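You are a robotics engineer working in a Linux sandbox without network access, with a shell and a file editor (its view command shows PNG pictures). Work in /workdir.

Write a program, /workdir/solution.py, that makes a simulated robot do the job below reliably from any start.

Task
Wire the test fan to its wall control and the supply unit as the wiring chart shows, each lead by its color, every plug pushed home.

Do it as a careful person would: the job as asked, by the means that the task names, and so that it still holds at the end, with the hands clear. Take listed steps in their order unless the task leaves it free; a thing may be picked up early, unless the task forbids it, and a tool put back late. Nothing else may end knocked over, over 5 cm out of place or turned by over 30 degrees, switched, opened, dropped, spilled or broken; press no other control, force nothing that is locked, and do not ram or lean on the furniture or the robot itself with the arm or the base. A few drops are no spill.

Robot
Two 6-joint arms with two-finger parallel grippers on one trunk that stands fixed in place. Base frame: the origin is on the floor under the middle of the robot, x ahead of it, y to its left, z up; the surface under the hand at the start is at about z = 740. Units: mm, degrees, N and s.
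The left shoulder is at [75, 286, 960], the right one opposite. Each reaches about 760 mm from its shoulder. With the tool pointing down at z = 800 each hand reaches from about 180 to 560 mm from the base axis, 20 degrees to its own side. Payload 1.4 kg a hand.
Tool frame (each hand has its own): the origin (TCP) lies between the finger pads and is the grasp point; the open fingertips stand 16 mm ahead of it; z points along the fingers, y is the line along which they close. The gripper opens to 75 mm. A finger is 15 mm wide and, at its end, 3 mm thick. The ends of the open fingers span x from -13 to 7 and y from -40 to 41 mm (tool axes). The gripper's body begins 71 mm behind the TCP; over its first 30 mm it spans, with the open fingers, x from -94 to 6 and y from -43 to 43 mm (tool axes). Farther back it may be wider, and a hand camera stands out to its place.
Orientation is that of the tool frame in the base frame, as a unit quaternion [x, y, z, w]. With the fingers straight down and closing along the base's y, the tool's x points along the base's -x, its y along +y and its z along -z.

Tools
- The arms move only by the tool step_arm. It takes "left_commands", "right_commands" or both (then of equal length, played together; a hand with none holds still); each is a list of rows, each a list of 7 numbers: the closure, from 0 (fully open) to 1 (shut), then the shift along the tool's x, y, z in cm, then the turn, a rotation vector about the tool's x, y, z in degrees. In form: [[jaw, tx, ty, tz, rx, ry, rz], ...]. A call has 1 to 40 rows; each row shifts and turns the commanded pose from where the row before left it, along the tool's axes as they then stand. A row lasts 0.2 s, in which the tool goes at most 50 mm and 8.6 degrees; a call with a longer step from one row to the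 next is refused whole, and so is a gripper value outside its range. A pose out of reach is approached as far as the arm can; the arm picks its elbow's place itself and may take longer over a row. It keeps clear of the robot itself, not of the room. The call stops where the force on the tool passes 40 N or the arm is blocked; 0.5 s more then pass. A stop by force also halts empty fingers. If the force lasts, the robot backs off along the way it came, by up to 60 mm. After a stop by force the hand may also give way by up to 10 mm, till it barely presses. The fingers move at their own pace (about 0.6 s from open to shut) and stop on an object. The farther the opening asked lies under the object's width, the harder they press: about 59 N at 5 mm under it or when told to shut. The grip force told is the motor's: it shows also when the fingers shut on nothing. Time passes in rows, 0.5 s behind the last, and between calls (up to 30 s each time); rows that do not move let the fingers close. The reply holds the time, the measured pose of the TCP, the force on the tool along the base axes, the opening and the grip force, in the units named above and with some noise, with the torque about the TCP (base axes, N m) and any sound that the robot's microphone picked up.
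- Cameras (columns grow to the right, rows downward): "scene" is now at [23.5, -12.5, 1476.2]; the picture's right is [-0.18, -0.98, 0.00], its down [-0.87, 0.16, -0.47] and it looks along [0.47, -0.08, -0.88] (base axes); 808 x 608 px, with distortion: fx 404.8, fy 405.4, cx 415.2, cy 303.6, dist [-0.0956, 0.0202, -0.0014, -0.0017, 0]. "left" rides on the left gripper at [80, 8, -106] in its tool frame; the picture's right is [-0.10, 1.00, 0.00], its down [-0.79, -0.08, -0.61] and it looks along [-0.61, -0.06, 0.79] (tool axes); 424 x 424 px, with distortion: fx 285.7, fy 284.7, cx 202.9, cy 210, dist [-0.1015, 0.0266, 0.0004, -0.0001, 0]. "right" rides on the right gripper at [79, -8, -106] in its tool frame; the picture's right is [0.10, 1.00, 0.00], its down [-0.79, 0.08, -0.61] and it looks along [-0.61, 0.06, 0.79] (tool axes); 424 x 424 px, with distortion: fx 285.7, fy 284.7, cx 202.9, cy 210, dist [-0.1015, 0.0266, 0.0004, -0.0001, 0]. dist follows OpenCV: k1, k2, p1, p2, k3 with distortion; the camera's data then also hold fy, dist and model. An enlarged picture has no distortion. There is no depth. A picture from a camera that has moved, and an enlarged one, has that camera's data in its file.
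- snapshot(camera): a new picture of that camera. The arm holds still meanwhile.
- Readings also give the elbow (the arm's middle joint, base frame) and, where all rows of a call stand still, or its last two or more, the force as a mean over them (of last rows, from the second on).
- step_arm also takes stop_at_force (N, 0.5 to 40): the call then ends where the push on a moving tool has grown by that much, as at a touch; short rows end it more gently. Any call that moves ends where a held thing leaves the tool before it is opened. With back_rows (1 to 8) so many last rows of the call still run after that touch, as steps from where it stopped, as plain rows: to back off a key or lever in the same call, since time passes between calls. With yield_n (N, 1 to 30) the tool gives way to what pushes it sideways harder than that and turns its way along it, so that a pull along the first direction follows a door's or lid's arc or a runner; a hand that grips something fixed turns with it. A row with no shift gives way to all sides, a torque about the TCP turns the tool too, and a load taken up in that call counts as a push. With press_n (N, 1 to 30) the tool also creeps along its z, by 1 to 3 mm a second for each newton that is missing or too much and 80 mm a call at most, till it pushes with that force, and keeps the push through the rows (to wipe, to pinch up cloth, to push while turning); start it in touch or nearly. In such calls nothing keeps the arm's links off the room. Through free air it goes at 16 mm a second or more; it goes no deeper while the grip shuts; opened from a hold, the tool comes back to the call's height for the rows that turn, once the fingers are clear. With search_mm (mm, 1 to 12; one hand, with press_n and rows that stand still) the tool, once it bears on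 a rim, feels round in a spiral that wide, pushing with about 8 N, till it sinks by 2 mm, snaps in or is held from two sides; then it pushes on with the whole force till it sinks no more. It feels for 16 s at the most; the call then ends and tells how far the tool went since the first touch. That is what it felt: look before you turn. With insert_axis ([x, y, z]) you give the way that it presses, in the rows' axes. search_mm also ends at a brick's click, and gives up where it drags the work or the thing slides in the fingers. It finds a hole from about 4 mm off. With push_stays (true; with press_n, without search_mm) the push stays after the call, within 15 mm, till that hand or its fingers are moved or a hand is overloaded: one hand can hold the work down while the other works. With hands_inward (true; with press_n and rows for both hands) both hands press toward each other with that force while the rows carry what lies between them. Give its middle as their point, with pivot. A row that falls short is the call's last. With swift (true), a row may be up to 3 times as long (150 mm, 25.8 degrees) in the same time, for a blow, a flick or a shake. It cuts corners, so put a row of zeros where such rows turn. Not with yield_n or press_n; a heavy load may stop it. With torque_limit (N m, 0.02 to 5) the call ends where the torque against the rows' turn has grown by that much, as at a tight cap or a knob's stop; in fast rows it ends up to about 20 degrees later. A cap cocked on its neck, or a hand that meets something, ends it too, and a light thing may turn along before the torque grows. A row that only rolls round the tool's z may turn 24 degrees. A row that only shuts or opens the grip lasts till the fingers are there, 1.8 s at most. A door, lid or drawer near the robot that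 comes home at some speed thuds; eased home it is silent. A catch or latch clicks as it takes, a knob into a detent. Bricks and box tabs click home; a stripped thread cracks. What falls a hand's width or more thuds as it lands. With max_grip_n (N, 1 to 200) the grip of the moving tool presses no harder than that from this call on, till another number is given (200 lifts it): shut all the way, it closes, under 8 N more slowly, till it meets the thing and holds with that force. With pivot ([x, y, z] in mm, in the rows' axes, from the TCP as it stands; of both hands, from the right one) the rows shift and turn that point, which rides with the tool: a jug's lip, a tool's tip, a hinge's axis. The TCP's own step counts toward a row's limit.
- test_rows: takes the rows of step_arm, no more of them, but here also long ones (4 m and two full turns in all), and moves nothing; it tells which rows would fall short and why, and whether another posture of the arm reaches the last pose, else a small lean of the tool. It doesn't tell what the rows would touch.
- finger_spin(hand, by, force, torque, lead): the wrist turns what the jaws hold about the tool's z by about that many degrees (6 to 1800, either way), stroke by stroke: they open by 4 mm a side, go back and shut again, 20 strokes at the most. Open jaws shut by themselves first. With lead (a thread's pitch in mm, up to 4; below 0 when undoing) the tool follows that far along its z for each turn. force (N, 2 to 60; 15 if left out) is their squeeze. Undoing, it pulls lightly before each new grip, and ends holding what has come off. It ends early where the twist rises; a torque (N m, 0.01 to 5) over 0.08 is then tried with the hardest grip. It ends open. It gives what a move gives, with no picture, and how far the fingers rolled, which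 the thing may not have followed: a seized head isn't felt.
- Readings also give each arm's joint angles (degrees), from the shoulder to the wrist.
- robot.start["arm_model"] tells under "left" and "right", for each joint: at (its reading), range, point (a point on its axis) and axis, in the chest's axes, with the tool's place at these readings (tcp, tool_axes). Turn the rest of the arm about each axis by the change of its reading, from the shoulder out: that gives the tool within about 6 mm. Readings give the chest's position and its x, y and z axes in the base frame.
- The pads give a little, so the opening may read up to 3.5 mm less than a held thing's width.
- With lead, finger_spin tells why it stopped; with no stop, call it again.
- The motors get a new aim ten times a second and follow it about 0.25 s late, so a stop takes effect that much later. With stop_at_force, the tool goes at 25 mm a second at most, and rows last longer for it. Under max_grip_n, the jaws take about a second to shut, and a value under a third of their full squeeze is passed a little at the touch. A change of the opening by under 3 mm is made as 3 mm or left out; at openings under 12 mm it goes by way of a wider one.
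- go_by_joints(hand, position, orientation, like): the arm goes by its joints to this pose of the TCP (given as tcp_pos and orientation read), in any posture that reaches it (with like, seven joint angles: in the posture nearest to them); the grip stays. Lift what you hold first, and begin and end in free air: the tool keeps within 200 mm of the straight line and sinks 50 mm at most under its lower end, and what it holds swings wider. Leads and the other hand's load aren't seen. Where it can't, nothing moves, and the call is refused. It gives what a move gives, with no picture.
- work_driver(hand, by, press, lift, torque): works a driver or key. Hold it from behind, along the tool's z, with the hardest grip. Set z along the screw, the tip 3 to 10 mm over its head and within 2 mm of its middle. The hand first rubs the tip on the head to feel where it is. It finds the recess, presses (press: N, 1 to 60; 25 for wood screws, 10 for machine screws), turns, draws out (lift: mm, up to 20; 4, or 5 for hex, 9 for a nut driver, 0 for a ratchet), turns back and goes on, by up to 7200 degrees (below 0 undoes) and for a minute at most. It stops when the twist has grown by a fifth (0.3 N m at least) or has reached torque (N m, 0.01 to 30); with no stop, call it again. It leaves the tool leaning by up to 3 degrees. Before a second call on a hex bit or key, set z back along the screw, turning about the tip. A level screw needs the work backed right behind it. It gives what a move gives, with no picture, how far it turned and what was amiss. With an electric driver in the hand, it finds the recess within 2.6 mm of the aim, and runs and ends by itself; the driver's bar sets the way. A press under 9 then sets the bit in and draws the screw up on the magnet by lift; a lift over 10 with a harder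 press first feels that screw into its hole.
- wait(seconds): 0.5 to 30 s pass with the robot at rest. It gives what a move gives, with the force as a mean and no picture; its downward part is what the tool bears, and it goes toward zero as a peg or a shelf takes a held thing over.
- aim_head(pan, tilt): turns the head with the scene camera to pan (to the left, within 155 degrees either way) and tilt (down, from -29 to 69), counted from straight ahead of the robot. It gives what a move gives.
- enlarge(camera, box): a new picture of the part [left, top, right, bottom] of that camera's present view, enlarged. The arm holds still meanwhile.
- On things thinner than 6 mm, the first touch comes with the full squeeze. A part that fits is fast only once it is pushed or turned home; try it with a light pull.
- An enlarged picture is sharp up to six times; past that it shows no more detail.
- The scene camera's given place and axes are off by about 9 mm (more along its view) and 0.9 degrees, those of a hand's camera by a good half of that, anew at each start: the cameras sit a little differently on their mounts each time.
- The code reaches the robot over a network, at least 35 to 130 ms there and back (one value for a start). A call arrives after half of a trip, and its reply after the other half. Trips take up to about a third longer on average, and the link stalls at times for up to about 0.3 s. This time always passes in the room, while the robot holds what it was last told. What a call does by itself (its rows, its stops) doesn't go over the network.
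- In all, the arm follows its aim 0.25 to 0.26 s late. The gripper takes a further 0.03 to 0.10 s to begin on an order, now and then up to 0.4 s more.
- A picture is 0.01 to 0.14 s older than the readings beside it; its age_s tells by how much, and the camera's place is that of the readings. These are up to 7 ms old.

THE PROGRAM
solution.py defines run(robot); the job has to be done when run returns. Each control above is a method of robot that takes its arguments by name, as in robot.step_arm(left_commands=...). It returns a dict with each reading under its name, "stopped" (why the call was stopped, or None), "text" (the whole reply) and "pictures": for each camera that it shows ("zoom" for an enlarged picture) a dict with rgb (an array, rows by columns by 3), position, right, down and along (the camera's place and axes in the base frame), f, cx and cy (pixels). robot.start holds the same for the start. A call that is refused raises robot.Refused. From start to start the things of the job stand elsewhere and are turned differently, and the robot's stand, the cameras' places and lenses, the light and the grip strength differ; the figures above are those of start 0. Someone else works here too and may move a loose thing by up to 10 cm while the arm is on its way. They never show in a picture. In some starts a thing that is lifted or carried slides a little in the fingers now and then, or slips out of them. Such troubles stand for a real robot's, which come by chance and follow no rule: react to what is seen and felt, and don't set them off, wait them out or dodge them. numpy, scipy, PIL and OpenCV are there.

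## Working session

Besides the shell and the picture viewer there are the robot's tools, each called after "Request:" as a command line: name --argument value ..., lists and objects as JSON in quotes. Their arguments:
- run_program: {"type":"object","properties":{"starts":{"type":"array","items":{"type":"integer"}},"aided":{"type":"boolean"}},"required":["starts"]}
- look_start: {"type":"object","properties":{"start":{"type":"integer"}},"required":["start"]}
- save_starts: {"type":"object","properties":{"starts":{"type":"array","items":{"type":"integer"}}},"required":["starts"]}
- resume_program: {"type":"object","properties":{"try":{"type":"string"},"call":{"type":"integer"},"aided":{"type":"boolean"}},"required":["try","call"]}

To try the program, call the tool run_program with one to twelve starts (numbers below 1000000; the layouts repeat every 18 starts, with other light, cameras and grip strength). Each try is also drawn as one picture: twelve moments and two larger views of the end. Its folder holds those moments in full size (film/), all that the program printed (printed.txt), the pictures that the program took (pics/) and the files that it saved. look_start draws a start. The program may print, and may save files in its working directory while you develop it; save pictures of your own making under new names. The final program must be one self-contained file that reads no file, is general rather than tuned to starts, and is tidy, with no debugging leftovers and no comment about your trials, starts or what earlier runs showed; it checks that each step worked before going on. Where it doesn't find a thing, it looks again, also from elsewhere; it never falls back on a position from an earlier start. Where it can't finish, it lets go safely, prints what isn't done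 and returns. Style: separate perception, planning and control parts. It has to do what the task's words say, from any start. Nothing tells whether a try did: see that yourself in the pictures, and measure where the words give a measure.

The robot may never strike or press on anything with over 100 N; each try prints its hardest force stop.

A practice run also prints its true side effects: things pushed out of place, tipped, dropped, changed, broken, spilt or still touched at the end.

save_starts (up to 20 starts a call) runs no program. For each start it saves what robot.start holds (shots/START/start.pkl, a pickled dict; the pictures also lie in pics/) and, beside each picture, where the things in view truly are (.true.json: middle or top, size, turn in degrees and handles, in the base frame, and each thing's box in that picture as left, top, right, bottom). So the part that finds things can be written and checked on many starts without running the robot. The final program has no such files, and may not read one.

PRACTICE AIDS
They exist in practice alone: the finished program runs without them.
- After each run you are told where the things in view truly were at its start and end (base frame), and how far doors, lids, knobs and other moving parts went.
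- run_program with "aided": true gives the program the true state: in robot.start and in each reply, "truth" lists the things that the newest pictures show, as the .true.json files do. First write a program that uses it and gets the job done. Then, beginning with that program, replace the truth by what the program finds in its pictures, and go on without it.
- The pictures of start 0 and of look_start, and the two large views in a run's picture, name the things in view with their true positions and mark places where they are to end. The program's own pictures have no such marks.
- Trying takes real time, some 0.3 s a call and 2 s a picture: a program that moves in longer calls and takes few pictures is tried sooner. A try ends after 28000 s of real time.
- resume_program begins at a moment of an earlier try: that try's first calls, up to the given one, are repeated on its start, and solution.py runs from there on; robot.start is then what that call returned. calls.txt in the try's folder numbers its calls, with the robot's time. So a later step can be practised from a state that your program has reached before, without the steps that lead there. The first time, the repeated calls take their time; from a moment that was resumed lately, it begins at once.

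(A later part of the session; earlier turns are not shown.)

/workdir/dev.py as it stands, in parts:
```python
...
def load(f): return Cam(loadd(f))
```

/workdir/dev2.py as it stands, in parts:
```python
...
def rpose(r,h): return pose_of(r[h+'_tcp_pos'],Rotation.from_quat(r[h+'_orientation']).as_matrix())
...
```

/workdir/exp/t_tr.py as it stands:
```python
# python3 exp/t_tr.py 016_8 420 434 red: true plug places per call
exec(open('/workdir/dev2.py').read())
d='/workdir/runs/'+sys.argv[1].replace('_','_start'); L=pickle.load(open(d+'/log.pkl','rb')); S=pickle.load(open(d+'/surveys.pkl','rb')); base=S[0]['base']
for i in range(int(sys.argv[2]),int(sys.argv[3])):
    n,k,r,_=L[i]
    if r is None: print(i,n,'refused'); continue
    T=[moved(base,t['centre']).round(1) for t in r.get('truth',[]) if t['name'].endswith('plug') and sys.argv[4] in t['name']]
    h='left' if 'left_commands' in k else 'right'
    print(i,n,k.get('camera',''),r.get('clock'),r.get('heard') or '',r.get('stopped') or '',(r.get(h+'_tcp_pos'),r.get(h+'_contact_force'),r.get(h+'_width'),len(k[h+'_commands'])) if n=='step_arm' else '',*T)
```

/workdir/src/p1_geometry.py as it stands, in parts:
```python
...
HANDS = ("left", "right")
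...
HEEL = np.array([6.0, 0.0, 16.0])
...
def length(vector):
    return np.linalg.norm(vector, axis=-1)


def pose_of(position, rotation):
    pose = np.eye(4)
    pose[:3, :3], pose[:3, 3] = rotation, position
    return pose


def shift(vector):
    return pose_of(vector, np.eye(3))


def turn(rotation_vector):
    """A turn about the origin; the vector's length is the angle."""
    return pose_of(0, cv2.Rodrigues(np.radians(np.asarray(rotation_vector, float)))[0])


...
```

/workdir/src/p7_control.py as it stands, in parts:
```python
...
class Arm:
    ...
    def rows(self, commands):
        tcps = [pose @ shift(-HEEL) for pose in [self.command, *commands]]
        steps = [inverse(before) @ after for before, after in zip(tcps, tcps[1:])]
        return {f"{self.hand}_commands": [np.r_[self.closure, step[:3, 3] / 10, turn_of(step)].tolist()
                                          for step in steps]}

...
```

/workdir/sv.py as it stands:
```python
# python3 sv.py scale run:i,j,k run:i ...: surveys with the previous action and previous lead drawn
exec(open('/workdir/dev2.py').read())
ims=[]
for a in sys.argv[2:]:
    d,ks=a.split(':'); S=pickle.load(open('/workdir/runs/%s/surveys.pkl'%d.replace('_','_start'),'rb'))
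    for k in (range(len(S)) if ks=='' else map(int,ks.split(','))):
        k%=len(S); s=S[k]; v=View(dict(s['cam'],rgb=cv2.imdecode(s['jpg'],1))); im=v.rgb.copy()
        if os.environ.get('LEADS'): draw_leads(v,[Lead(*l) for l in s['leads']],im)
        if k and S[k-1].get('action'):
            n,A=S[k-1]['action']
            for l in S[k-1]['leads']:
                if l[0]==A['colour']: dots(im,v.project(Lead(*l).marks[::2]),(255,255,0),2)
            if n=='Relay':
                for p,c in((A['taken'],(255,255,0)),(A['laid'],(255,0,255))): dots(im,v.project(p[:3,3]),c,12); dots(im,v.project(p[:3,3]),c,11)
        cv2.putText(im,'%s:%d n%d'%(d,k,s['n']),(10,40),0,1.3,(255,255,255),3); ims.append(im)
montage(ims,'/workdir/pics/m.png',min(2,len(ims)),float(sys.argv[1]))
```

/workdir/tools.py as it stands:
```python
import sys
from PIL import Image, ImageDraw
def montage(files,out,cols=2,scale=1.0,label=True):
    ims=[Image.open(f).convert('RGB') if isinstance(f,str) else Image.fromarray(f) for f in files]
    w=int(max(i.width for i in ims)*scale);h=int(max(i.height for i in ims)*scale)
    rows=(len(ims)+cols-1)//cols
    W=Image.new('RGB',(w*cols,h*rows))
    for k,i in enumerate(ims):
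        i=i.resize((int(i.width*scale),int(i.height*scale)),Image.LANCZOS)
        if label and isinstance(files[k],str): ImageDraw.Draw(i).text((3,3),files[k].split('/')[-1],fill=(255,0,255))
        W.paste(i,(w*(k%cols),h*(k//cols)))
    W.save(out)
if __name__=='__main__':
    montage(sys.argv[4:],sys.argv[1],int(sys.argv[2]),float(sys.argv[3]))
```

```bash
cd /workdir && cat src/p6_planner.py
```

```text
def hand_outline(opening):
    """Points on the outside of the fingers, the gripper's body, the camera and the wrist, in the heel frame."""
    heights = np.linspace(0, 85, 9)
    reaches, thicknesses = (np.interp(heights, -FINGER_SECTIONS[:, 0], sizes) for sizes in FINGER_SECTIONS.T[1:])
    fingers = [(-share * reach, side * (opening / 2 + thick), -height) for height, reach, thick
               in zip(heights, reaches, thicknesses) for share in (0, 0.5, 1) for side in (1, -1)]
    return np.concatenate([fingers, grid((-100, -50, 0), (-43, 0, 43), (-87, -117)).reshape(-1, 3),
                           box_corners((78, 0, -126), (16, 22, 16)), box_corners((-50, 0, -200), (40, 40, 55))])


class Room:
    """What the hands keep clear of: the units, plugs in their sockets, the chart, the wall and the robot's body."""
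    SPARE_ANGLE = 7.0
    HAND_BALLS = np.array([(72, 0, -128, 40), (-55, 0, -40, 84)])  # centres and radii that the robot keeps off its body

    def __init__(self, filled):
        plugs = [(SOCKETS[socket] - X * 25, (25, BODY_RADIUS, BODY_RADIUS)) for socket in filled]
        self.boxes = np.array([*FIXTURES, CHART_SPACE, WALL_SPACE, *plugs])

    def clearance(self, arm, heels, opening):
        """The room that the hand has to spare at these poses; the farther from the fingertips, the more it needs."""
        outline = hand_outline(opening)
        (x, y, z), gaps = np.moveaxis(np.float32(placed(heels, outline)), -1, 0), np.inf
        for (cx, cy, cz), (hx, hy, hz) in self.boxes:
            gaps = np.minimum(gaps, np.maximum(np.maximum(abs(x - cx) - hx, abs(y - cy) - hy), abs(z - cz) - hz))
        balls = placed(arm.motors_frame @ heels, self.HAND_BALLS[:, :3])
        off_body = length(over(np.abs(balls), ROBOT_BODY)) - self.HAND_BALLS[:, 3]
        return np.minimum((gaps - 2 - 0.05 * length(outline)).min(-1), off_body.min(-1))

    def shortfall(self, arm, heels, opening):
        """How far these poses are from being both in the arm's reach and clear, in degrees and mm; 0 if they are."""
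        heels = np.asarray(heels)
        return over(self.SPARE_ANGLE, arm.kinematics.leeway(arm.joints_for(heels))) + over(-self.clearance(arm, heels, opening))

    def landing_shortfall(self, arm, heels, opening):
        """The shortfall in coming down on these poses, which may turn out to be a little nearer the robot."""
        return self.shortfall(arm, [heels, shift(-X * 8) @ HOVER @ heels], opening).max(0)

    def route(self, arm, start, end, carrying=False):
        """Poses that lead from start to end as freely as may be, and their worst shortfall.

        A carried lead is taken along a straight line, or else close to one.
        """
        routes = []
        for lift in (0, 60):
            first, last = shift(Z * lift) @ start, shift(Z * lift) @ end
            for straight in (carrying, not carrying):
                middle = straight_path(first, last, 20, 6) if straight else arm.joint_path(first, last)
                poses = [first, *middle, end] if lift else middle
                places = np.array(poses)[:, :3, 3]
                detour = np.max(length(places - first[:3, 3]) + length(places - last[:3, 3])) - length((last - first)[:3, 3])
                jumps = np.abs(np.diff(arm.joints_for(np.array([start, *poses])), axis=0)).max()
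                worst = self.shortfall(arm, poses, PLUG_OPENING).max() + over(jumps, 25) + carrying * over(detour, 60 + lift)
                routes.append((poses, worst))
                if worst == 0:
                    return routes[-1]
        return min(routes, key=lambda route: route[1])

    def outlooks(self, arm):
        """Poses from which the arm's camera sees the sockets, spread over its reach; the first sees the most."""
        places = grid([0], np.arange(-10, -461, -25), [SOCKET_HEIGHT]).reshape(-1, 3)
        views = []
        for yaw, wanted_y in ((0, -210), (-25, 0), (25, -470)):
            poses = level_pose(places, np.full(len(places), yaw)) @ shift((-65 - abs(yaw) / 2, 0, 70)) @ PLUG_GRASP
            poses = poses[self.shortfall(arm, poses, FULL_OPENING) == 0]
            views += sorted(poses, key=lambda pose: abs(pose[1, 3] - wanted_y))[:1]
        return views


@dataclass
class PlugIn:
    """Take a lying plug, draw it so far back from under any cord, and push it into its socket."""
    hand: str
    colour: str
    plug: np.ndarray
    back: float
    socket: int
    roll: float

    @property
    def stations(self):
        taken, home = self.plug @ PLUG_GRASP, seat(self.socket, self.roll) @ PLUG_GRASP
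        return [(HOVER @ taken, taken), (STAND_OFF @ home, home)]


@dataclass
class PushHome:
    """Take hold of a plug that stands out of its socket by a gap, and push it home."""
    hand: str
    colour: str
    gap: float
    socket: int
    roll: float

    @property
    def stations(self):
        home = seat(self.socket, self.roll) @ PLUG_GRASP
        return [(STAND_OFF @ home, home)]


@dataclass
class Relay:
    """Take a lead by its cord or a plug and lay that part down elsewhere, to get at its plugs."""
    hand: str
    colour: str
    taken: np.ndarray
    laid: np.ndarray
    opening: float

    @property
    def stations(self):
        return [(HOVER @ pose, pose) for pose in (self.taken, self.laid)]


class History:
    """What has been tried how often, where a lead was missed, and which lead was handled last."""

    def __init__(self):
        self.tried, self.misses, self.latest = Counter(), [], None

    def missed(self, spot):
        return sum(length(place - spot) < 30 for place in self.misses)

    def note(self, action):
        self.latest = action.colour
        if isinstance(action, Relay):
            self.tried.update([action.colour, (Relay, action.colour)])
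        else:
            self.tried.update([action.colour, (type(action), action.socket), (action.hand, action.socket, np.sign(action.roll))])


def from_edge(points):
    """How far points lie inside the bench's front and right edges."""
    return np.minimum(points[..., 0] - BENCH_FRONT, points[..., 1] - BENCH_RIGHT)


class Chain:
    """A lead as a chain of links that drag on the bench and resist bending; its end links are the plugs."""
    LINK, LIFTED, STIFFNESS, STEPS = 24.0, 150.0, 250.0 ** 2, 8

    def __init__(self, lead):
        cord, unseen = lead.cord * (1, 1, 0), [end for end in lead.loose if lead.plugs[end] is None]
        hidden = over(CORD_LENGTHS[lead.colour], arc_lengths(cord)[-1]) / max(len(unseen), 1)
        ways = [unit(part[0] - part[5]) if plug is None else plug[:3, 0] for part, plug in zip((cord, cord[::-1]), lead.plugs)]
        cord = np.array([cord[0] + (0 in unseen) * hidden * ways[0], *cord, cord[-1] + (1 in unseen) * hidden * ways[1]])
        arcs = arc_lengths(cord)
        nodes = np.column_stack([np.interp(np.linspace(0, arcs[-1], int(arcs[-1] / self.LINK) + 2), arcs, axis) for axis in cord.T])
        self.nodes = np.array([nodes[0] - PLUG_TAIL[0] * ways[0], *nodes, nodes[-1] - PLUG_TAIL[0] * ways[1]])
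        self.drags = [2 if socket is None else 300 for socket in lead.sockets]

    @property
    def overhanging(self):
        return from_edge(self.nodes) < -15

    def left_hanging(self, link, ways):
        """How much still hangs off the bench after a link is moved by these ways; its weight draws it straight out."""
        arcs = arc_lengths(self.nodes)
        return over(np.abs(arcs - arcs[link])[self.overhanging].max(initial=0), from_edge(self.middle(link) + ways))

    def middle(self, link):
        return self.nodes[link:link + 2].mean(0)

    @staticmethod
    def plug(nodes, end):
        front, tail = (nodes[..., -1, :], nodes[..., -2, :]) if end else (nodes[..., 0, :], nodes[..., 1, :])
        return level_pose(front * (1, 1, 0) + Z * BODY_RADIUS, heading(front - tail))

    @staticmethod
    def bends(nodes):
        return wrapped(np.diff(heading(np.diff(nodes, axis=-2))))

    @staticmethod
    def kinks(nodes):
        """How sharply the cord is bent; such bends stay till it is pulled straight."""
        return length(over(np.abs(Chain.bends(nodes)), 25))

    @staticmethod
    def curl(nodes, end):
        """By how much the cord turns just behind the plug at this end."""
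        return np.abs(Chain.bends(nodes[..., -6:, :] if end else nodes[..., :6, :]).sum(-1))

    def trailing(self, nodes, drag, ways, yaws):
        """How nodes that trail from a hold, with this drag on their plug, lie from it after each way and turn.

        In each small step they slide and bend as little as they can. Places are complex numbers here.
        """
        places, step = np.tile(nodes @ (1, 1j, 0), (len(ways), 1)), (ways @ (1, 1j, 0))[:, None] / self.STEPS
        spin, joints = 1j * np.radians(yaws)[:, None] / self.STEPS, len(nodes) - 1
        drags = np.minimum(arc_lengths(nodes) / self.LIFTED, 1) ** 2
        drags[-2:] *= drag
        for _ in range(self.STEPS):
            swings = 1j * (places[:, :, None] - places[:, None, :-1]) * np.tri(len(nodes), joints, -1)
            weighted = np.swapaxes(swings.conj(), 1, 2) * drags
            bends = np.linalg.solve((weighted @ swings).real + self.STIFFNESS * np.eye(joints),
                                    -(weighted @ (step + spin * places)[..., None]).real)[..., 0]
            links = np.diff(places) * np.exp(1j * np.cumsum(bends, 1))
            places = np.cumsum(np.hstack([places[:, :1], links]), 1) * np.exp(spin)
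        return np.stack([places.real, places.imag, 0 * places.real], -1)

    def dragged(self, link, ways, yaws):
        """The nodes after a link has been moved by each of these ways and turns."""
        nodes = self.nodes - self.middle(link)
        first, last = (self.trailing(part, drag, ways, yaws) for part, drag in zip((nodes[link::-1], nodes[link + 1:]), self.drags))
        return np.hstack([first[:, ::-1], last]) + self.middle(link) + ways[:, None]


def cheapest(options):
    """The actions of (cost, action) pairs, best first."""
    return [action for _, action in sorted(options, key=lambda option: option[0])]


class Planner:
    """Chooses the next action from how the leads lie. Costs are in rough millimetres of trouble."""
    WANTED_PUSH, RELAY_COST = 30.0, 50.0
    TREADING = 16.0  # for each millimetre of crowding at the fingertips: a cord that they tread on may catch on them
    LYING = 13.0  # the height up to which a cord counts as lying on the bench
    LATER = 0.4  # the weight of an end that will be dragged about before its turn comes
    BEND_KEPT = 28.0  # a loose end that is bent by much more springs straight
    DOUBTS = np.array([nudge(np.r_[0, aside, 0, 0, 0, yaw], PLUG_TAIL) for aside, yaw in ((6, 12), (-6, -12))])

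    def __init__(self, arms, wiring, leads, gaps, history):
        self.room, self.arms, self.wiring, self.leads, self.gaps = Room(gaps), arms, wiring, leads, gaps
        self.tried, self.missed, self.latest = history.tried, history.missed, history.latest
        self.best_rolls, self.chains = {}, {lead.colour: Chain(lead) for lead in leads}

    def rolls(self, hand, socket):
        """(cost, roll), best first, for pushing at a socket; rolled, the soft wrist joints share the load."""
        if (hand, socket) not in self.best_rolls:
            arm, options = self.arms[hand], []
            room = Room(set(self.gaps) - {socket})
            for roll in range(-60, 61, 10):
                home = seat(socket, roll) @ PLUG_GRASP
                lead = arm.kinematics.lead(arm.reading_for(home), arm.base[0, :3], inverse(PLUG_GRASP)[:3, 3])
                push = min(self.WANTED_PUSH, Kinematics.GREATEST_LEAD / np.abs(lead).max())
                poses = np.array([shift(-X * 9) @ home, shift((-33, 0, 5)) @ home, STAND_OFF @ home])
                leeway = arm.kinematics.leeway(np.array([*arm.joints_for(poses), arm.joints_for(home) + push * lead])).min()
                if leeway > Room.SPARE_ANGLE and room.clearance(arm, poses, RELEASE_OPENING).min() > 0:
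                    cost = (3 + 6 * min(self.tried[PushHome, socket], 2)) * (self.WANTED_PUSH - push) + abs(roll) / 6 + over(20, leeway) / 2
                    hiding = over(roll * {0: 1, len(SOCKETS) - 1: -1}.get(socket, 0), 20)  # a finger covers the other rings
                    options.append((cost + hiding ** 2 / 8 + 15 * self.tried[hand, socket, np.sign(roll)], roll))
            self.best_rolls[hand, socket] = sorted(options)
        return self.best_rolls[hand, socket]

    def crowding(self, colour, poses, xs, width):
        """How closely other leads lie to spots along these level poses, spread over a width."""
        others = [lead.marks[lead.marks[:, 2] < self.LYING] * (1, 1, 0) for lead in self.leads if lead.colour != colour]
        spots = placed(poses, grid(xs, np.unique(np.linspace(-width / 2, width / 2, 5)), [0]).reshape(-1, 3)) * (1, 1, 0)
        return over(9, cKDTree(np.concatenate(others + [[Z * 1e3]])).query(spots)[0].min(-1))

    def fouling(self, colour, heels, opening, sight_slope=0.0):
        """How much the arching cords of other leads are in the way of the fingers, or of the sight behind them."""
        arches = [lead.cord[lead.cord[:, 2] > self.LYING][::3] for lead in self.leads if lead.colour != colour]
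        x, y, z = np.moveaxis((np.concatenate(arches + [[-Z * 1e3]]) - heels[..., None, :3, 3]) @ heels[..., :3, :3], -1, 0)
        reach, thickness = (np.interp(-z, -FINGER_SECTIONS[:, 0], sizes) for sizes in FINGER_SECTIONS.T[1:])
        gaps = np.maximum(np.maximum(x + sight_slope * z, -reach - x), np.maximum(z, abs(y) - opening / 2 - thickness))
        return 7 * np.minimum(over(11, gaps.min(-1)), 16)

    def plug_crowding(self, colour, plugs):
        return (self.TREADING * self.crowding(colour, plugs, (-23, -19), PLUG_OPENING + 3)
                + 2.5 * self.crowding(colour, plugs, (-35, -28, -14, -7, 0, 7), 0)
                + self.fouling(colour, plugs @ PLUG_GRASP, PLUG_OPENING, 0.55))

    def taking_shortfall(self, hand, plugs):
        heels = plugs @ PLUG_GRASP
        return (self.room.landing_shortfall(self.arms[hand], heels, PLUG_OPENING)
                + over(BENCH_FRONT + 10, heels[..., 0, 3]) + over(heels[..., 1, 3], BENCH_LEFT - 25))

    def pairings(self, lead, chain):
        """(cost, {end: socket}) of the ways to give a lead's loose ends their sockets; crossing it over costs."""
        free = [socket for socket, colour in enumerate(self.wiring) if colour == lead.colour and socket not in self.gaps]
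        ends = sorted(lead.loose, key=lambda end: -chain.nodes[-end, 1])
        crossing = length(SOCKETS[free[0]] - SOCKETS[free[-1]]) ** 2 / 400
        return [(0, dict(zip(ends, free))), (crossing, dict(zip(ends, free[::-1])))][:len(free)]

    def awkwardness(self, lead, nodes, end, socket):
        """The cost of bringing an end into a socket, were the lead to lie about in each of these ways."""
        plugs = Chain.plug(nodes, end)[:, None] @ self.DOUBTS
        costs = []
        for hand in self.arms:
            shortfall = self.taking_shortfall(hand, plugs)
            costs.append((60 * (shortfall > 0) + 2 * shortfall).mean(1) + (self.rolls(hand, socket) + [(1e3,)])[0][0])
        return np.min(costs, 0) + self.plug_crowding(lead.colour, plugs).mean(1) + 4 * over(Chain.curl(nodes, end), self.BEND_KEPT)

    def plug_ins(self, lead, chain):
        """(cost, action) for each way to plug in an end of this lead as it lies, and so to drag the other."""
        for crossing, pairs in self.pairings(lead, chain):
            for end, socket in pairs.items():
                plug, link = lead.plugs[end], end * (len(chain.nodes) - 2)
                if plug is None:
                    continue
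                way = (SOCKETS[socket] + PLUG_TAIL / 2 - chain.middle(link)) * (1, 1, 0)
                nodes = chain.dragged(link, way[None], -heading(plug[None, :3, 0]))
                cost = crossing + self.plug_crowding(lead.colour, plug) + length(way) / 40 + 30 * self.tried[PlugIn, socket] ** 3
                cost += 5 * over(Chain.curl(chain.nodes, end), 50)
                back = 30 * (self.crowding(lead.colour, plug, np.linspace(-1, 1, 5) * PIN_LENGTH, 0) > 2)
                if len(pairs) == 2:
                    rest = self.LATER * self.awkwardness(lead, nodes, 1 - end, pairs[1 - end]) + self.mess(lead, nodes)
                    cost += min(rest[0] + 2 * chain.left_hanging(link, way), 300)  # plugged in, the lead can't fall
                for hand, arm in self.arms.items():
                    if self.taking_shortfall(hand, plug) + self.taking_shortfall(hand, plug @ shift(-X * back)) == 0:
                        strain = over(20, arm.kinematics.leeway(arm.joints_for(plug @ PLUG_GRASP)))
                        yield from ((cost + strain + more, PlugIn(hand, lead.colour, plug, back, socket, roll))
                                    for more, roll in self.rolls(hand, socket))

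    def holds(self, lead, chain):
        """(cost, link, hand, heel, opening) of the best hold of each hand on each link that shows."""
        links, seen = np.diff(chain.nodes, axis=0), cKDTree(lead.cord * (1, 1, 0))
        for link, way in enumerate(links):
            away = {0: link, 1: len(links) - 1 - link}
            end = min(lead.loose, key=away.get)
            distance, nearest = seen.query(chain.nodes[link] + way / 2)
            if away[end] == 0 and lead.plugs[end] is not None:
                spot, radius, opening, rolls = body_middle(lead.plugs[end]), BODY_RADIUS, PLUG_OPENING, range(-24, 25, 8)
            elif distance < CORD_STEP and lead.cord[nearest, 2] < 1.5 * self.LYING:
                spot, radius, opening, rolls = lead.cord[nearest], CORD_RADIUS, CORD_OPENING, range(-12, 13, 6)
            else:
                continue
            frame = level_pose((*spot[:2], radius), heading(way))
            leans = list(product((0, 180), (0, 15, 30), rolls))
            heels = np.array([frame @ turn(Z * flip) @ shift(-X * 5) @ grasp(radius, opening, tilt, roll)
                              for flip, tilt, roll in leans])
            cost = self.TREADING * self.crowding(lead.colour, frame, (-6, 0, 6), opening + 3) + 2 * away[end] + 5 * (away[end] > 0)
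            cost += self.fouling(lead.colour, heels, opening) + 100 * over(BENCH_FRONT + 18, spot[0])
            cost += 30 * self.missed(spot) ** 2
            for hand, arm in self.arms.items():
                shortfalls = self.room.landing_shortfall(arm, heels, opening)
                costs = cost + 1e3 * (shortfalls > 0) + [(tilt + 2 * abs(roll)) / (2 + radius) for _, tilt, roll in leans]
                costs += over(35, arm.kinematics.leeway(arm.joints_for(heels))) / 3
                if costs.min() < 1e3:
                    yield costs.min(), link, hand, heels[costs.argmin()], opening

    def from_brink(self, lead, nodes):
        """How far the nearest of these nodes is from where another lead runs off the bench."""
        brinks = [chain.nodes[from_edge(chain.nodes) < 70] for colour, chain in self.chains.items()
                  if colour != lead.colour and chain.overhanging.any()]
        return cKDTree(np.concatenate(brinks + [[Z * 1e3]])).query(nodes)[0].min(-1)

    def mess(self, lead, nodes):
        """The cost of a lead's loose plugs lying near an edge or the units, and of its getting in other leads' way."""
        x, y, _ = np.moveaxis(nodes[:, [node for end in lead.loose for node in ((0, 1, 3), (-1, -2, -4))[end]]], -1, 0)
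        cost = 2 * (over(BENCH_FRONT + 25, x) + over(y, BENCH_LEFT - 20) + over(BENCH_RIGHT + 50, y) + over(x, -10) / 2).max(1)
        for plug in (plug for other in self.leads if other is not lead for plug in other.plugs if plug is not None):
            cost += over(22, length(nodes - body_middle(plug)).min(1))
        return cost + 2 * over(70, self.from_brink(lead, nodes))

    def relays(self, lead, chain):
        """(cost, action) for the best ways to lay a lead so that a plug of it is easier to take."""
        inward = np.arange(-125, 126, 25) + 100 * chain.overhanging.any()
        moves = grid(inward, np.arange(-160, 161, 40), [0], np.arange(-125, 126, 25)).reshape(-1, 4)
        count = Counter()
        for cost, link, hand, heel, opening in sorted(self.holds(lead, chain), key=lambda hold: hold[0]):
            pivot, half = chain.middle(link), 2 * link < len(chain.nodes) - 1
            count[half] += 1
            if count[half] > 4 and opening != PLUG_OPENING:
                continue
            laid = level_pose(pivot + moves[:, :3], moves[:, 3]) @ shift(-pivot) @ heel
            usable = (laid[:, 0, 3] > BENCH_FRONT + 25) & (laid[:, 0, 3] < 0) & (length(moves) > 45)
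            if lead.sockets[0] is not None:
                tether = CORD_LENGTHS[lead.colour] - arc_lengths(chain.nodes[link:-1])[-1] - 45
                usable &= length(laid[:, :3, 3] - chain.nodes[1]) < max(tether, length(pivot - chain.nodes[1]))
            usable[usable] = self.room.landing_shortfall(self.arms[hand], laid[usable], opening + 10) == 0
            if usable.any():
                ways, yaws = moves[usable, :3], moves[usable, 3]
                nodes, afters = chain.dragged(link, ways, yaws), []
                for crossing, pairs in self.pairings(lead, chain):
                    ends = [self.awkwardness(lead, nodes, end, socket) for end, socket in pairs.items()]
                    afters.append(crossing + self.LATER * np.sum(ends, 0) + (1 - self.LATER) * np.min(ends, 0))
                costs = cost + np.min(afters, 0) + self.mess(lead, nodes) + length(ways) / 12 + 2 * chain.left_hanging(link, ways)
                costs += length(Chain.bends(nodes) - Chain.bends(chain.nodes)) / 2 + Chain.kinks(nodes) - Chain.kinks(chain.nodes)
                yield from ((costs[k], Relay(hand, lead.colour, heel, laid[usable][k], opening)) for k in np.argsort(costs)[:2])

    def turn_for(self, lead):
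        """When a lead's turn comes.

        One that hangs off the bench is early, but after any that it could tip off. Next is the one handled last,
        which lies on top. The short leads go in before the long ones, whose cords would lie across their plugs.
        A lead that has given trouble waits for a while.
        """
        ends = self.chains[lead.colour].nodes[[0, 1, -2, -1]]
        at_risk = len(lead.loose) == 2 and self.from_brink(lead, ends) < 25
        if from_edge(ends).min() < 10:
            rank = -1
        else:
            rank = -2 if at_risk else -0.5 if lead.colour == self.latest else COLOURS.index(lead.colour)
        return rank + over(self.tried[lead.colour], 5)

    def actions(self):
        """All sensible actions, best first."""
        for socket, gap in self.gaps.items():
            if gap and self.tried[PushHome, socket] < 8:
                yield from cheapest((cost, PushHome(hand, self.wiring[socket], gap, socket, roll))
                                    for hand in self.arms for cost, roll in self.rolls(hand, socket))
        for lead in sorted((lead for lead in self.leads if lead.loose), key=self.turn_for):
            chain, detour = self.chains[lead.colour], self.RELAY_COST + 10 * self.tried[Relay, lead.colour]
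            plug_ins = list(self.plug_ins(lead, chain))
            yield from cheapest(option for option in plug_ins if option[0] <= detour)
            yield from cheapest([option for option in plug_ins if option[0] > detour]
                                + [(cost + detour, relay) for cost, relay in self.relays(lead, chain)])

    def whole_route(self, action):
        """The hand's poses all through an action, from where it is parked; None if there is no clear way."""
        arm = self.arms[action.hand]
        poses = [arm.pose_at(PARKED)]
        for number, (above, there) in enumerate(action.stations):
            way, worst = self.room.route(arm, poses[-1], above, carrying=number > 0)
            if worst > 3:
                return None
            poses += [*way, there, above]
        return poses
```

```bash
cd /workdir && cat > exp/t_lag.py <<'E'
# python3 exp/t_lag.py RUN: lag when a carried lead is let go on the bench
exec(open('/workdir/dev2.py').read())
A=[]
for d in sorted(sum((glob.glob('/workdir/runs/%s*'%a) for a in sys.argv[1:]),[])):
    L=pickle.load(open(d+'/log.pkl','rb')); st=pickle.load(open(d+'/start.pkl','rb'))
    cmd={h:rpose(st,h) for h in HANDS}; last={h:None for h in HANDS}
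    for i,(n,k,r,_) in enumerate(L):
        if r is None: continue
        if n=='go_by_joints': cmd[k['hand']]=pose_of(k['position'],Rotation.from_quat(k['orientation']).as_matrix())
        if n=='step_arm':
            h='left' if 'left_commands' in k else 'right'; rows=np.array(k[h+'_commands'])
            if last[h] and last[h][0]==1 and rows[0,0]<1 and last[h][2]<775: A.append((d[-7:],i,last[h][1],last[h][3]))
            for x in rows: cmd[h]=cmd[h]@shift(x[1:4]*10)@turn(x[4:])
            if r['stopped'] or 'out of reach' in r['text']: cmd[h]=rpose(r,h)
            last[h]=(rows[-1,0],((cmd[h]-rpose(r,h))@shift(HEEL))[:3,3],r[h+'_tcp_pos'][2],np.array(r[h+'_contact_force']))
l=np.array([a[2] for a in A]); print(len(A),np.percentile(length(l[:,:2]),[10,50,75,90,95,100]),np.percentile(l[:,2],[0,10,50,75,90,95,100]))
for a in A:
    if length(a[2])>15: print(*a)
E
python3 exp/t_lag.py 020 021
```

```text
177 [  0.71   2.27   3.5    5.48   7.42 142.73] [-46.74  -4.55  -1.97  -0.93   0.06   0.73   4.69]
start91 551 [-33.35   1.42 -14.42] [ 8.5 -2.2  0. ]
start95 455 [  0.01 -24.53 -15.82] [-6.1  0.4  5.9]
tart116 812 [30.11 11.25  2.94] [-4.9 -2.2  5.5]
tart125 340 [-132.36  -53.42  -38.18] [16.5  7.1  1.7]
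tart125 461 [ -13.2  -132.09  -46.74] [-0.3 29.7  7.3]
tart125 491 [ -8.5  -40.79 -16.95] [1.1 8.5 1.9]
```

```bash
cd /workdir && python3 sm.py 021 125 116 | cut -c1-1700; python3 exp/t_tr.py 021_125 330 344 zzz; python3 exp/t_tr.py 021_125 451 464 zzz;  python3 exp/t_tr.py 021_116 803 815 zzz
```

```text
## 021_start116 | 0/31 ~l-blue | 1/60 r6 12N 17N ok | 2/121 r5 24N ok | 3/185 r3 15N 20N ok | 4/244 l2 <fingers don't get down beside the black plug> | 5/286 ~l-black | 6/313 ~r-black | 7/342 ~l-black | 8/370 ~r-black | 9/400 l2 <left force on the tool passed its limit at 40 N (the reading> NOT 3.0 | 10/490 ~l-black | 11/518 ~r-red | 12/548 l8 <left force on the tool passed its limit at 40 N (the reading> ok | 13/622 r4 22N ok | 14/709 r1 24N ok | 15/790 ~r-white | 16/822 l7 15N 20N ok | 17/879 l0 22N ok | 18/953 l9 18N 22N ok | 19/1010 r2 28N ok <All ten plugs are home>
## 021_start125 | 0/31 r5 18N 22N ok | 1/99 r6 18N 22N ok | 2/161 ~r-black | 3/192 r3 15N 20N ok | 4/250 r2 15N 20N ok | 5/319 ~r-red | 6/350 ~r-red | 7/377 r4 12N 17N ok | 8/441 [red:222S?]~r-red | 9/471 [red:267S?]~r-red | 10/501 [red:274S?]~r-red | 11/530 ~r-red | 12/559 r8 15N 20N ok | 13/626 r7 <right force on the tool passed its limit at 40 N (the readin> NOT 9.8 | 14/707 [{7: 5.0}]Hr7 9N 14N ok | 15/731 r1 15N 20N ok | 16/799 r0 18N <right force on the tool passed its limit at 40 N (the readin> ok | 17/867 r9 12N 17N ok <All ten plugs are home>
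330 step_arm  343.2   ([407.7, -176.1, 757.8], [-0.2, 0.0, 2.9], 15.9, 1)
331 step_arm  344.0   ([407.7, -176.2, 757.7], [-0.9, 1.0, 3.9], 15.9, 1)
332 step_arm  345.2   ([404.4, -176.5, 757.5], [-1.0, -0.3, 3.9], 1.8, 2)
333 step_arm  346.5   ([401.5, -177.0, 788.5], [-0.1, 0.5, -0.9], 1.8, 4)
334 step_arm  348.3   ([368.6, -237.5, 820.9], [9.3, 5.3, -1.5], 1.8, 6)
335 step_arm  349.7   ([368.6, -241.2, 781.5], [3.2, 2.1, 2.2], 1.6, 4)
336 step_arm  350.4   ([369.3, -241.1, 772.3], [6.6, 3.2, -0.9], 1.6, 1)
337 step_arm  353.0   ([365.2, -243.1, 770.8], [8.6, 4.2, 1.2], 1.6, 10)
338 step_arm  355.3   ([360.9, -244.3, 771.2], [11.8, 6.1, -0.2], 1.6, 9)
339 step_arm  357.7   ([357.5, -244.4, 773.4], [16.5, 7.1, 1.7], 1.8, 9)
340 step_arm  358.9   ([361.8, -243.0, 775.7], [16.0, 4.6, 0.6], 15.4, 2)
341 step_arm  361.8   ([377.5, -232.9, 847.3], [6.9, 0.8, -5.4], 16.3, 12)
342 step_arm  365.8 thud  ([377.9, -300.4, 1205.9], [-0.6, -0.2, -5.0], 16.8, 17)
343 enlarge scene None   
451 step_arm  469.8   ([309.9, -84.2, 756.1], [0.9, 0.4, 4.0], 15.8, 1)
452 step_arm  470.6   ([310.0, -84.3, 756.1], [0.0, 0.7, 2.9], 15.8, 1)
453 step_arm  471.8   ([309.6, -87.4, 756.4], [0.1, 0.5, 3.9], 2.1, 2)
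454 step_arm  473.2   ([307.7, -88.4, 789.6], [-4.0, -3.4, -0.3], 2.1, 4)
455 step_arm  477.2   ([472.4, -201.6, 817.2], [0.9, 12.6, -0.9], 2.1, 17)
456 step_arm  478.6   ([480.2, -203.8, 783.4], [-2.5, 9.0, 2.4], 2.1, 4)
457 step_arm  479.3   ([482.6, -203.5, 778.4], [-0.8, 9.6, 3.6], 2.1, 1)
458 step_arm  481.9   ([482.1, -208.4, 773.4], [0.2, 14.7, 3.5], 2.1, 10)
459 step_arm  484.2   ([481.7, -214.4, 768.9], [0.2, 22.6, 6.2], 2.1, 9)
460 step_arm  486.4   ([480.8, -219.5, 766.3], [-0.3, 29.7, 7.3], 2.1, 8)
461 step_arm  487.6   ([476.1, -245.4, 759.8], [-0.4, 18.4, 5.8], 17.1, 2)
462 step_arm  490.1   ([465.1, -247.7, 810.4], [1.6, -1.5, -2.0], 17.1, 10)
463 step_arm  494.9   ([375.7, -302.0, 1206.5], [-1.5, 0.6, -4.6], 17.1, 21)
803 step_arm  823.1   ([381.0, -217.4, 757.4], [-2.7, -1.9, 10.4], 18.6, 1)
804 step_arm  824.2   ([380.8, -217.9, 757.6], [-1.7, -1.1, 10.3], 1.9, 2)
805 step_arm  825.6   ([371.0, -219.6, 787.3], [-2.2, -0.8, -0.4], 1.9, 4)
806 step_arm  827.3   ([257.8, -172.9, 812.2], [4.4, -0.2, -0.4], 1.9, 6)
807 step_arm  828.7   ([269.2, -172.3, 771.2], [-0.5, 1.4, 2.1], 1.9, 4)
808 step_arm  829.4   ([269.7, -172.2, 763.5], [-1.6, 0.7, 5.4], 1.9, 1)
809 step_arm  830.6   ([269.9, -172.0, 763.0], [-2.7, -0.5, 6.1], 1.9, 3)
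810 step_arm  831.7   ([271.0, -171.5, 762.2], [-6.3, -3.9, 7.3], 1.9, 3)
811 step_arm  832.7   ([273.7, -170.8, 761.6], [-4.9, -2.2, 5.5], 1.9, 2)
812 step_arm  833.8   ([274.1, -170.4, 762.0], [-2.2, -1.9, 8.0], 16.5, 2)
813 step_arm  835.4   ([253.3, -174.1, 814.8], [0.1, -0.1, -1.8], 17.0, 5)
814 step_arm  839.4   ([375.9, -297.5, 1199.4], [0.1, 1.1, -2.7], 17.0, 17)
```

```bash
cd /workdir && cat > exp/t_lag2.py <<'E'
# python3 exp/t_lag2.py RUN: lag after long carrying moves
exec(open('/workdir/dev2.py').read())
A=[]
for d in sorted(sum((glob.glob('/workdir/runs/%s*'%a) for a in sys.argv[1:]),[])):
    L=pickle.load(open(d+'/log.pkl','rb')); st=pickle.load(open(d+'/start.pkl','rb'));P=open(d+'/printed.txt').read().split('\n')
    cmd={h:rpose(st,h) for h in HANDS}
    for i,(n,k,r,_) in enumerate(L):
        if r is None: continue
        if n=='go_by_joints': cmd[k['hand']]=pose_of(k['position'],Rotation.from_quat(k['orientation']).as_matrix())
        if n=='step_arm':
            h='left' if 'left_commands' in k else 'right'; rows=np.array(k[h+'_commands']); c0=cmd[h]
            for x in rows: cmd[h]=cmd[h]@shift(x[1:4]*10)@turn(x[4:])
            if r['stopped'] or 'out of reach' in r['text']: cmd[h]=rpose(r,h)
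            if rows[0,0]==1 and 795<c0[2,3] and cmd[h][2,3]>800 and L[i-1][0]=='step_arm' and (L[i+1][0]=='snapshot' or L[i-3][0]==L[i-4][0]==L[i-5][0]=='step_arm' and r[h+'_width']<5):
                A.append((d[-12:],i,((cmd[h]-rpose(r,h))@shift(HEEL))[:3,3],np.array(r[h+'_contact_force']),len(rows),[l for l in P if l.startswith('==') and int(l.split()[1])<=i][-1][:70]))
l=np.array([a[2] for a in A]); print(len(A),np.percentile(length(l),[10,50,75,90,95,100]))
for a in A:
    if length(a[2])>16: print(*a)
E
python3 exp/t_lag2.py 019 020 021
```

```text
391 [  1.59   3.35   4.7    6.42   7.96 119.49]
020_start109 1272 [ 0.62 21.49  8.24] [ -5.1 -11.7  -1.5] 12 == 1252 t1310 PlugIn right black ->2 roll 0 from [-153. -183.] 70
020_start109 1295 [-0.3  19.53 16.7 ] [ 6.   5.5 -0.6] 4 == 1252 t1310 PlugIn right black ->2 roll 0 from [-153. -183.] 70
021_start117 534 [-105.66   55.29   -7.57] [ 19.1 -14.2  -7. ] 9 == 518 t561 Relay right red at [ -74. -207.] op 17 lean [-15. -12.] by
```

```bash
cd /workdir && grep '^==' runs/021_start125/printed.txt | sed -n '6,13p'; LEADS=1 python3 sv.py 0.7 021_125:5,6,8,9,10,11
```

```text
== 319 t324 Relay right red at [-137. -309.] op 17 lean [0. 0.] by [-75. -80.] yaw -0
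== 350 t366 Relay right red at [-156. -388.] op 17 lean [-30.   0.] by [ -75. -160.] yaw -0
== 377 t400 PlugIn right red ->4 roll -40 from [-134. -105.] 76
== 441 t453 Relay right red at [-244. -218.] op 17 lean [0. 0.] by [ 179. -157.] yaw -100
== 471 t495 Relay right red at [-250. -289.] op 17 lean [0. 0.] by [180. -76.] yaw -75
== 501 t536 Relay right red at [-243. -295.] op 17 lean [0. 0.] by [180. -77.] yaw -75
== 530 t570 Relay right red at [-251. -297.] op 24 lean [0. 0.] by [  9. 176.] yaw -75
== 559 t604 PlugIn right red ->8 roll -50 from [-249. -112.] 123
```

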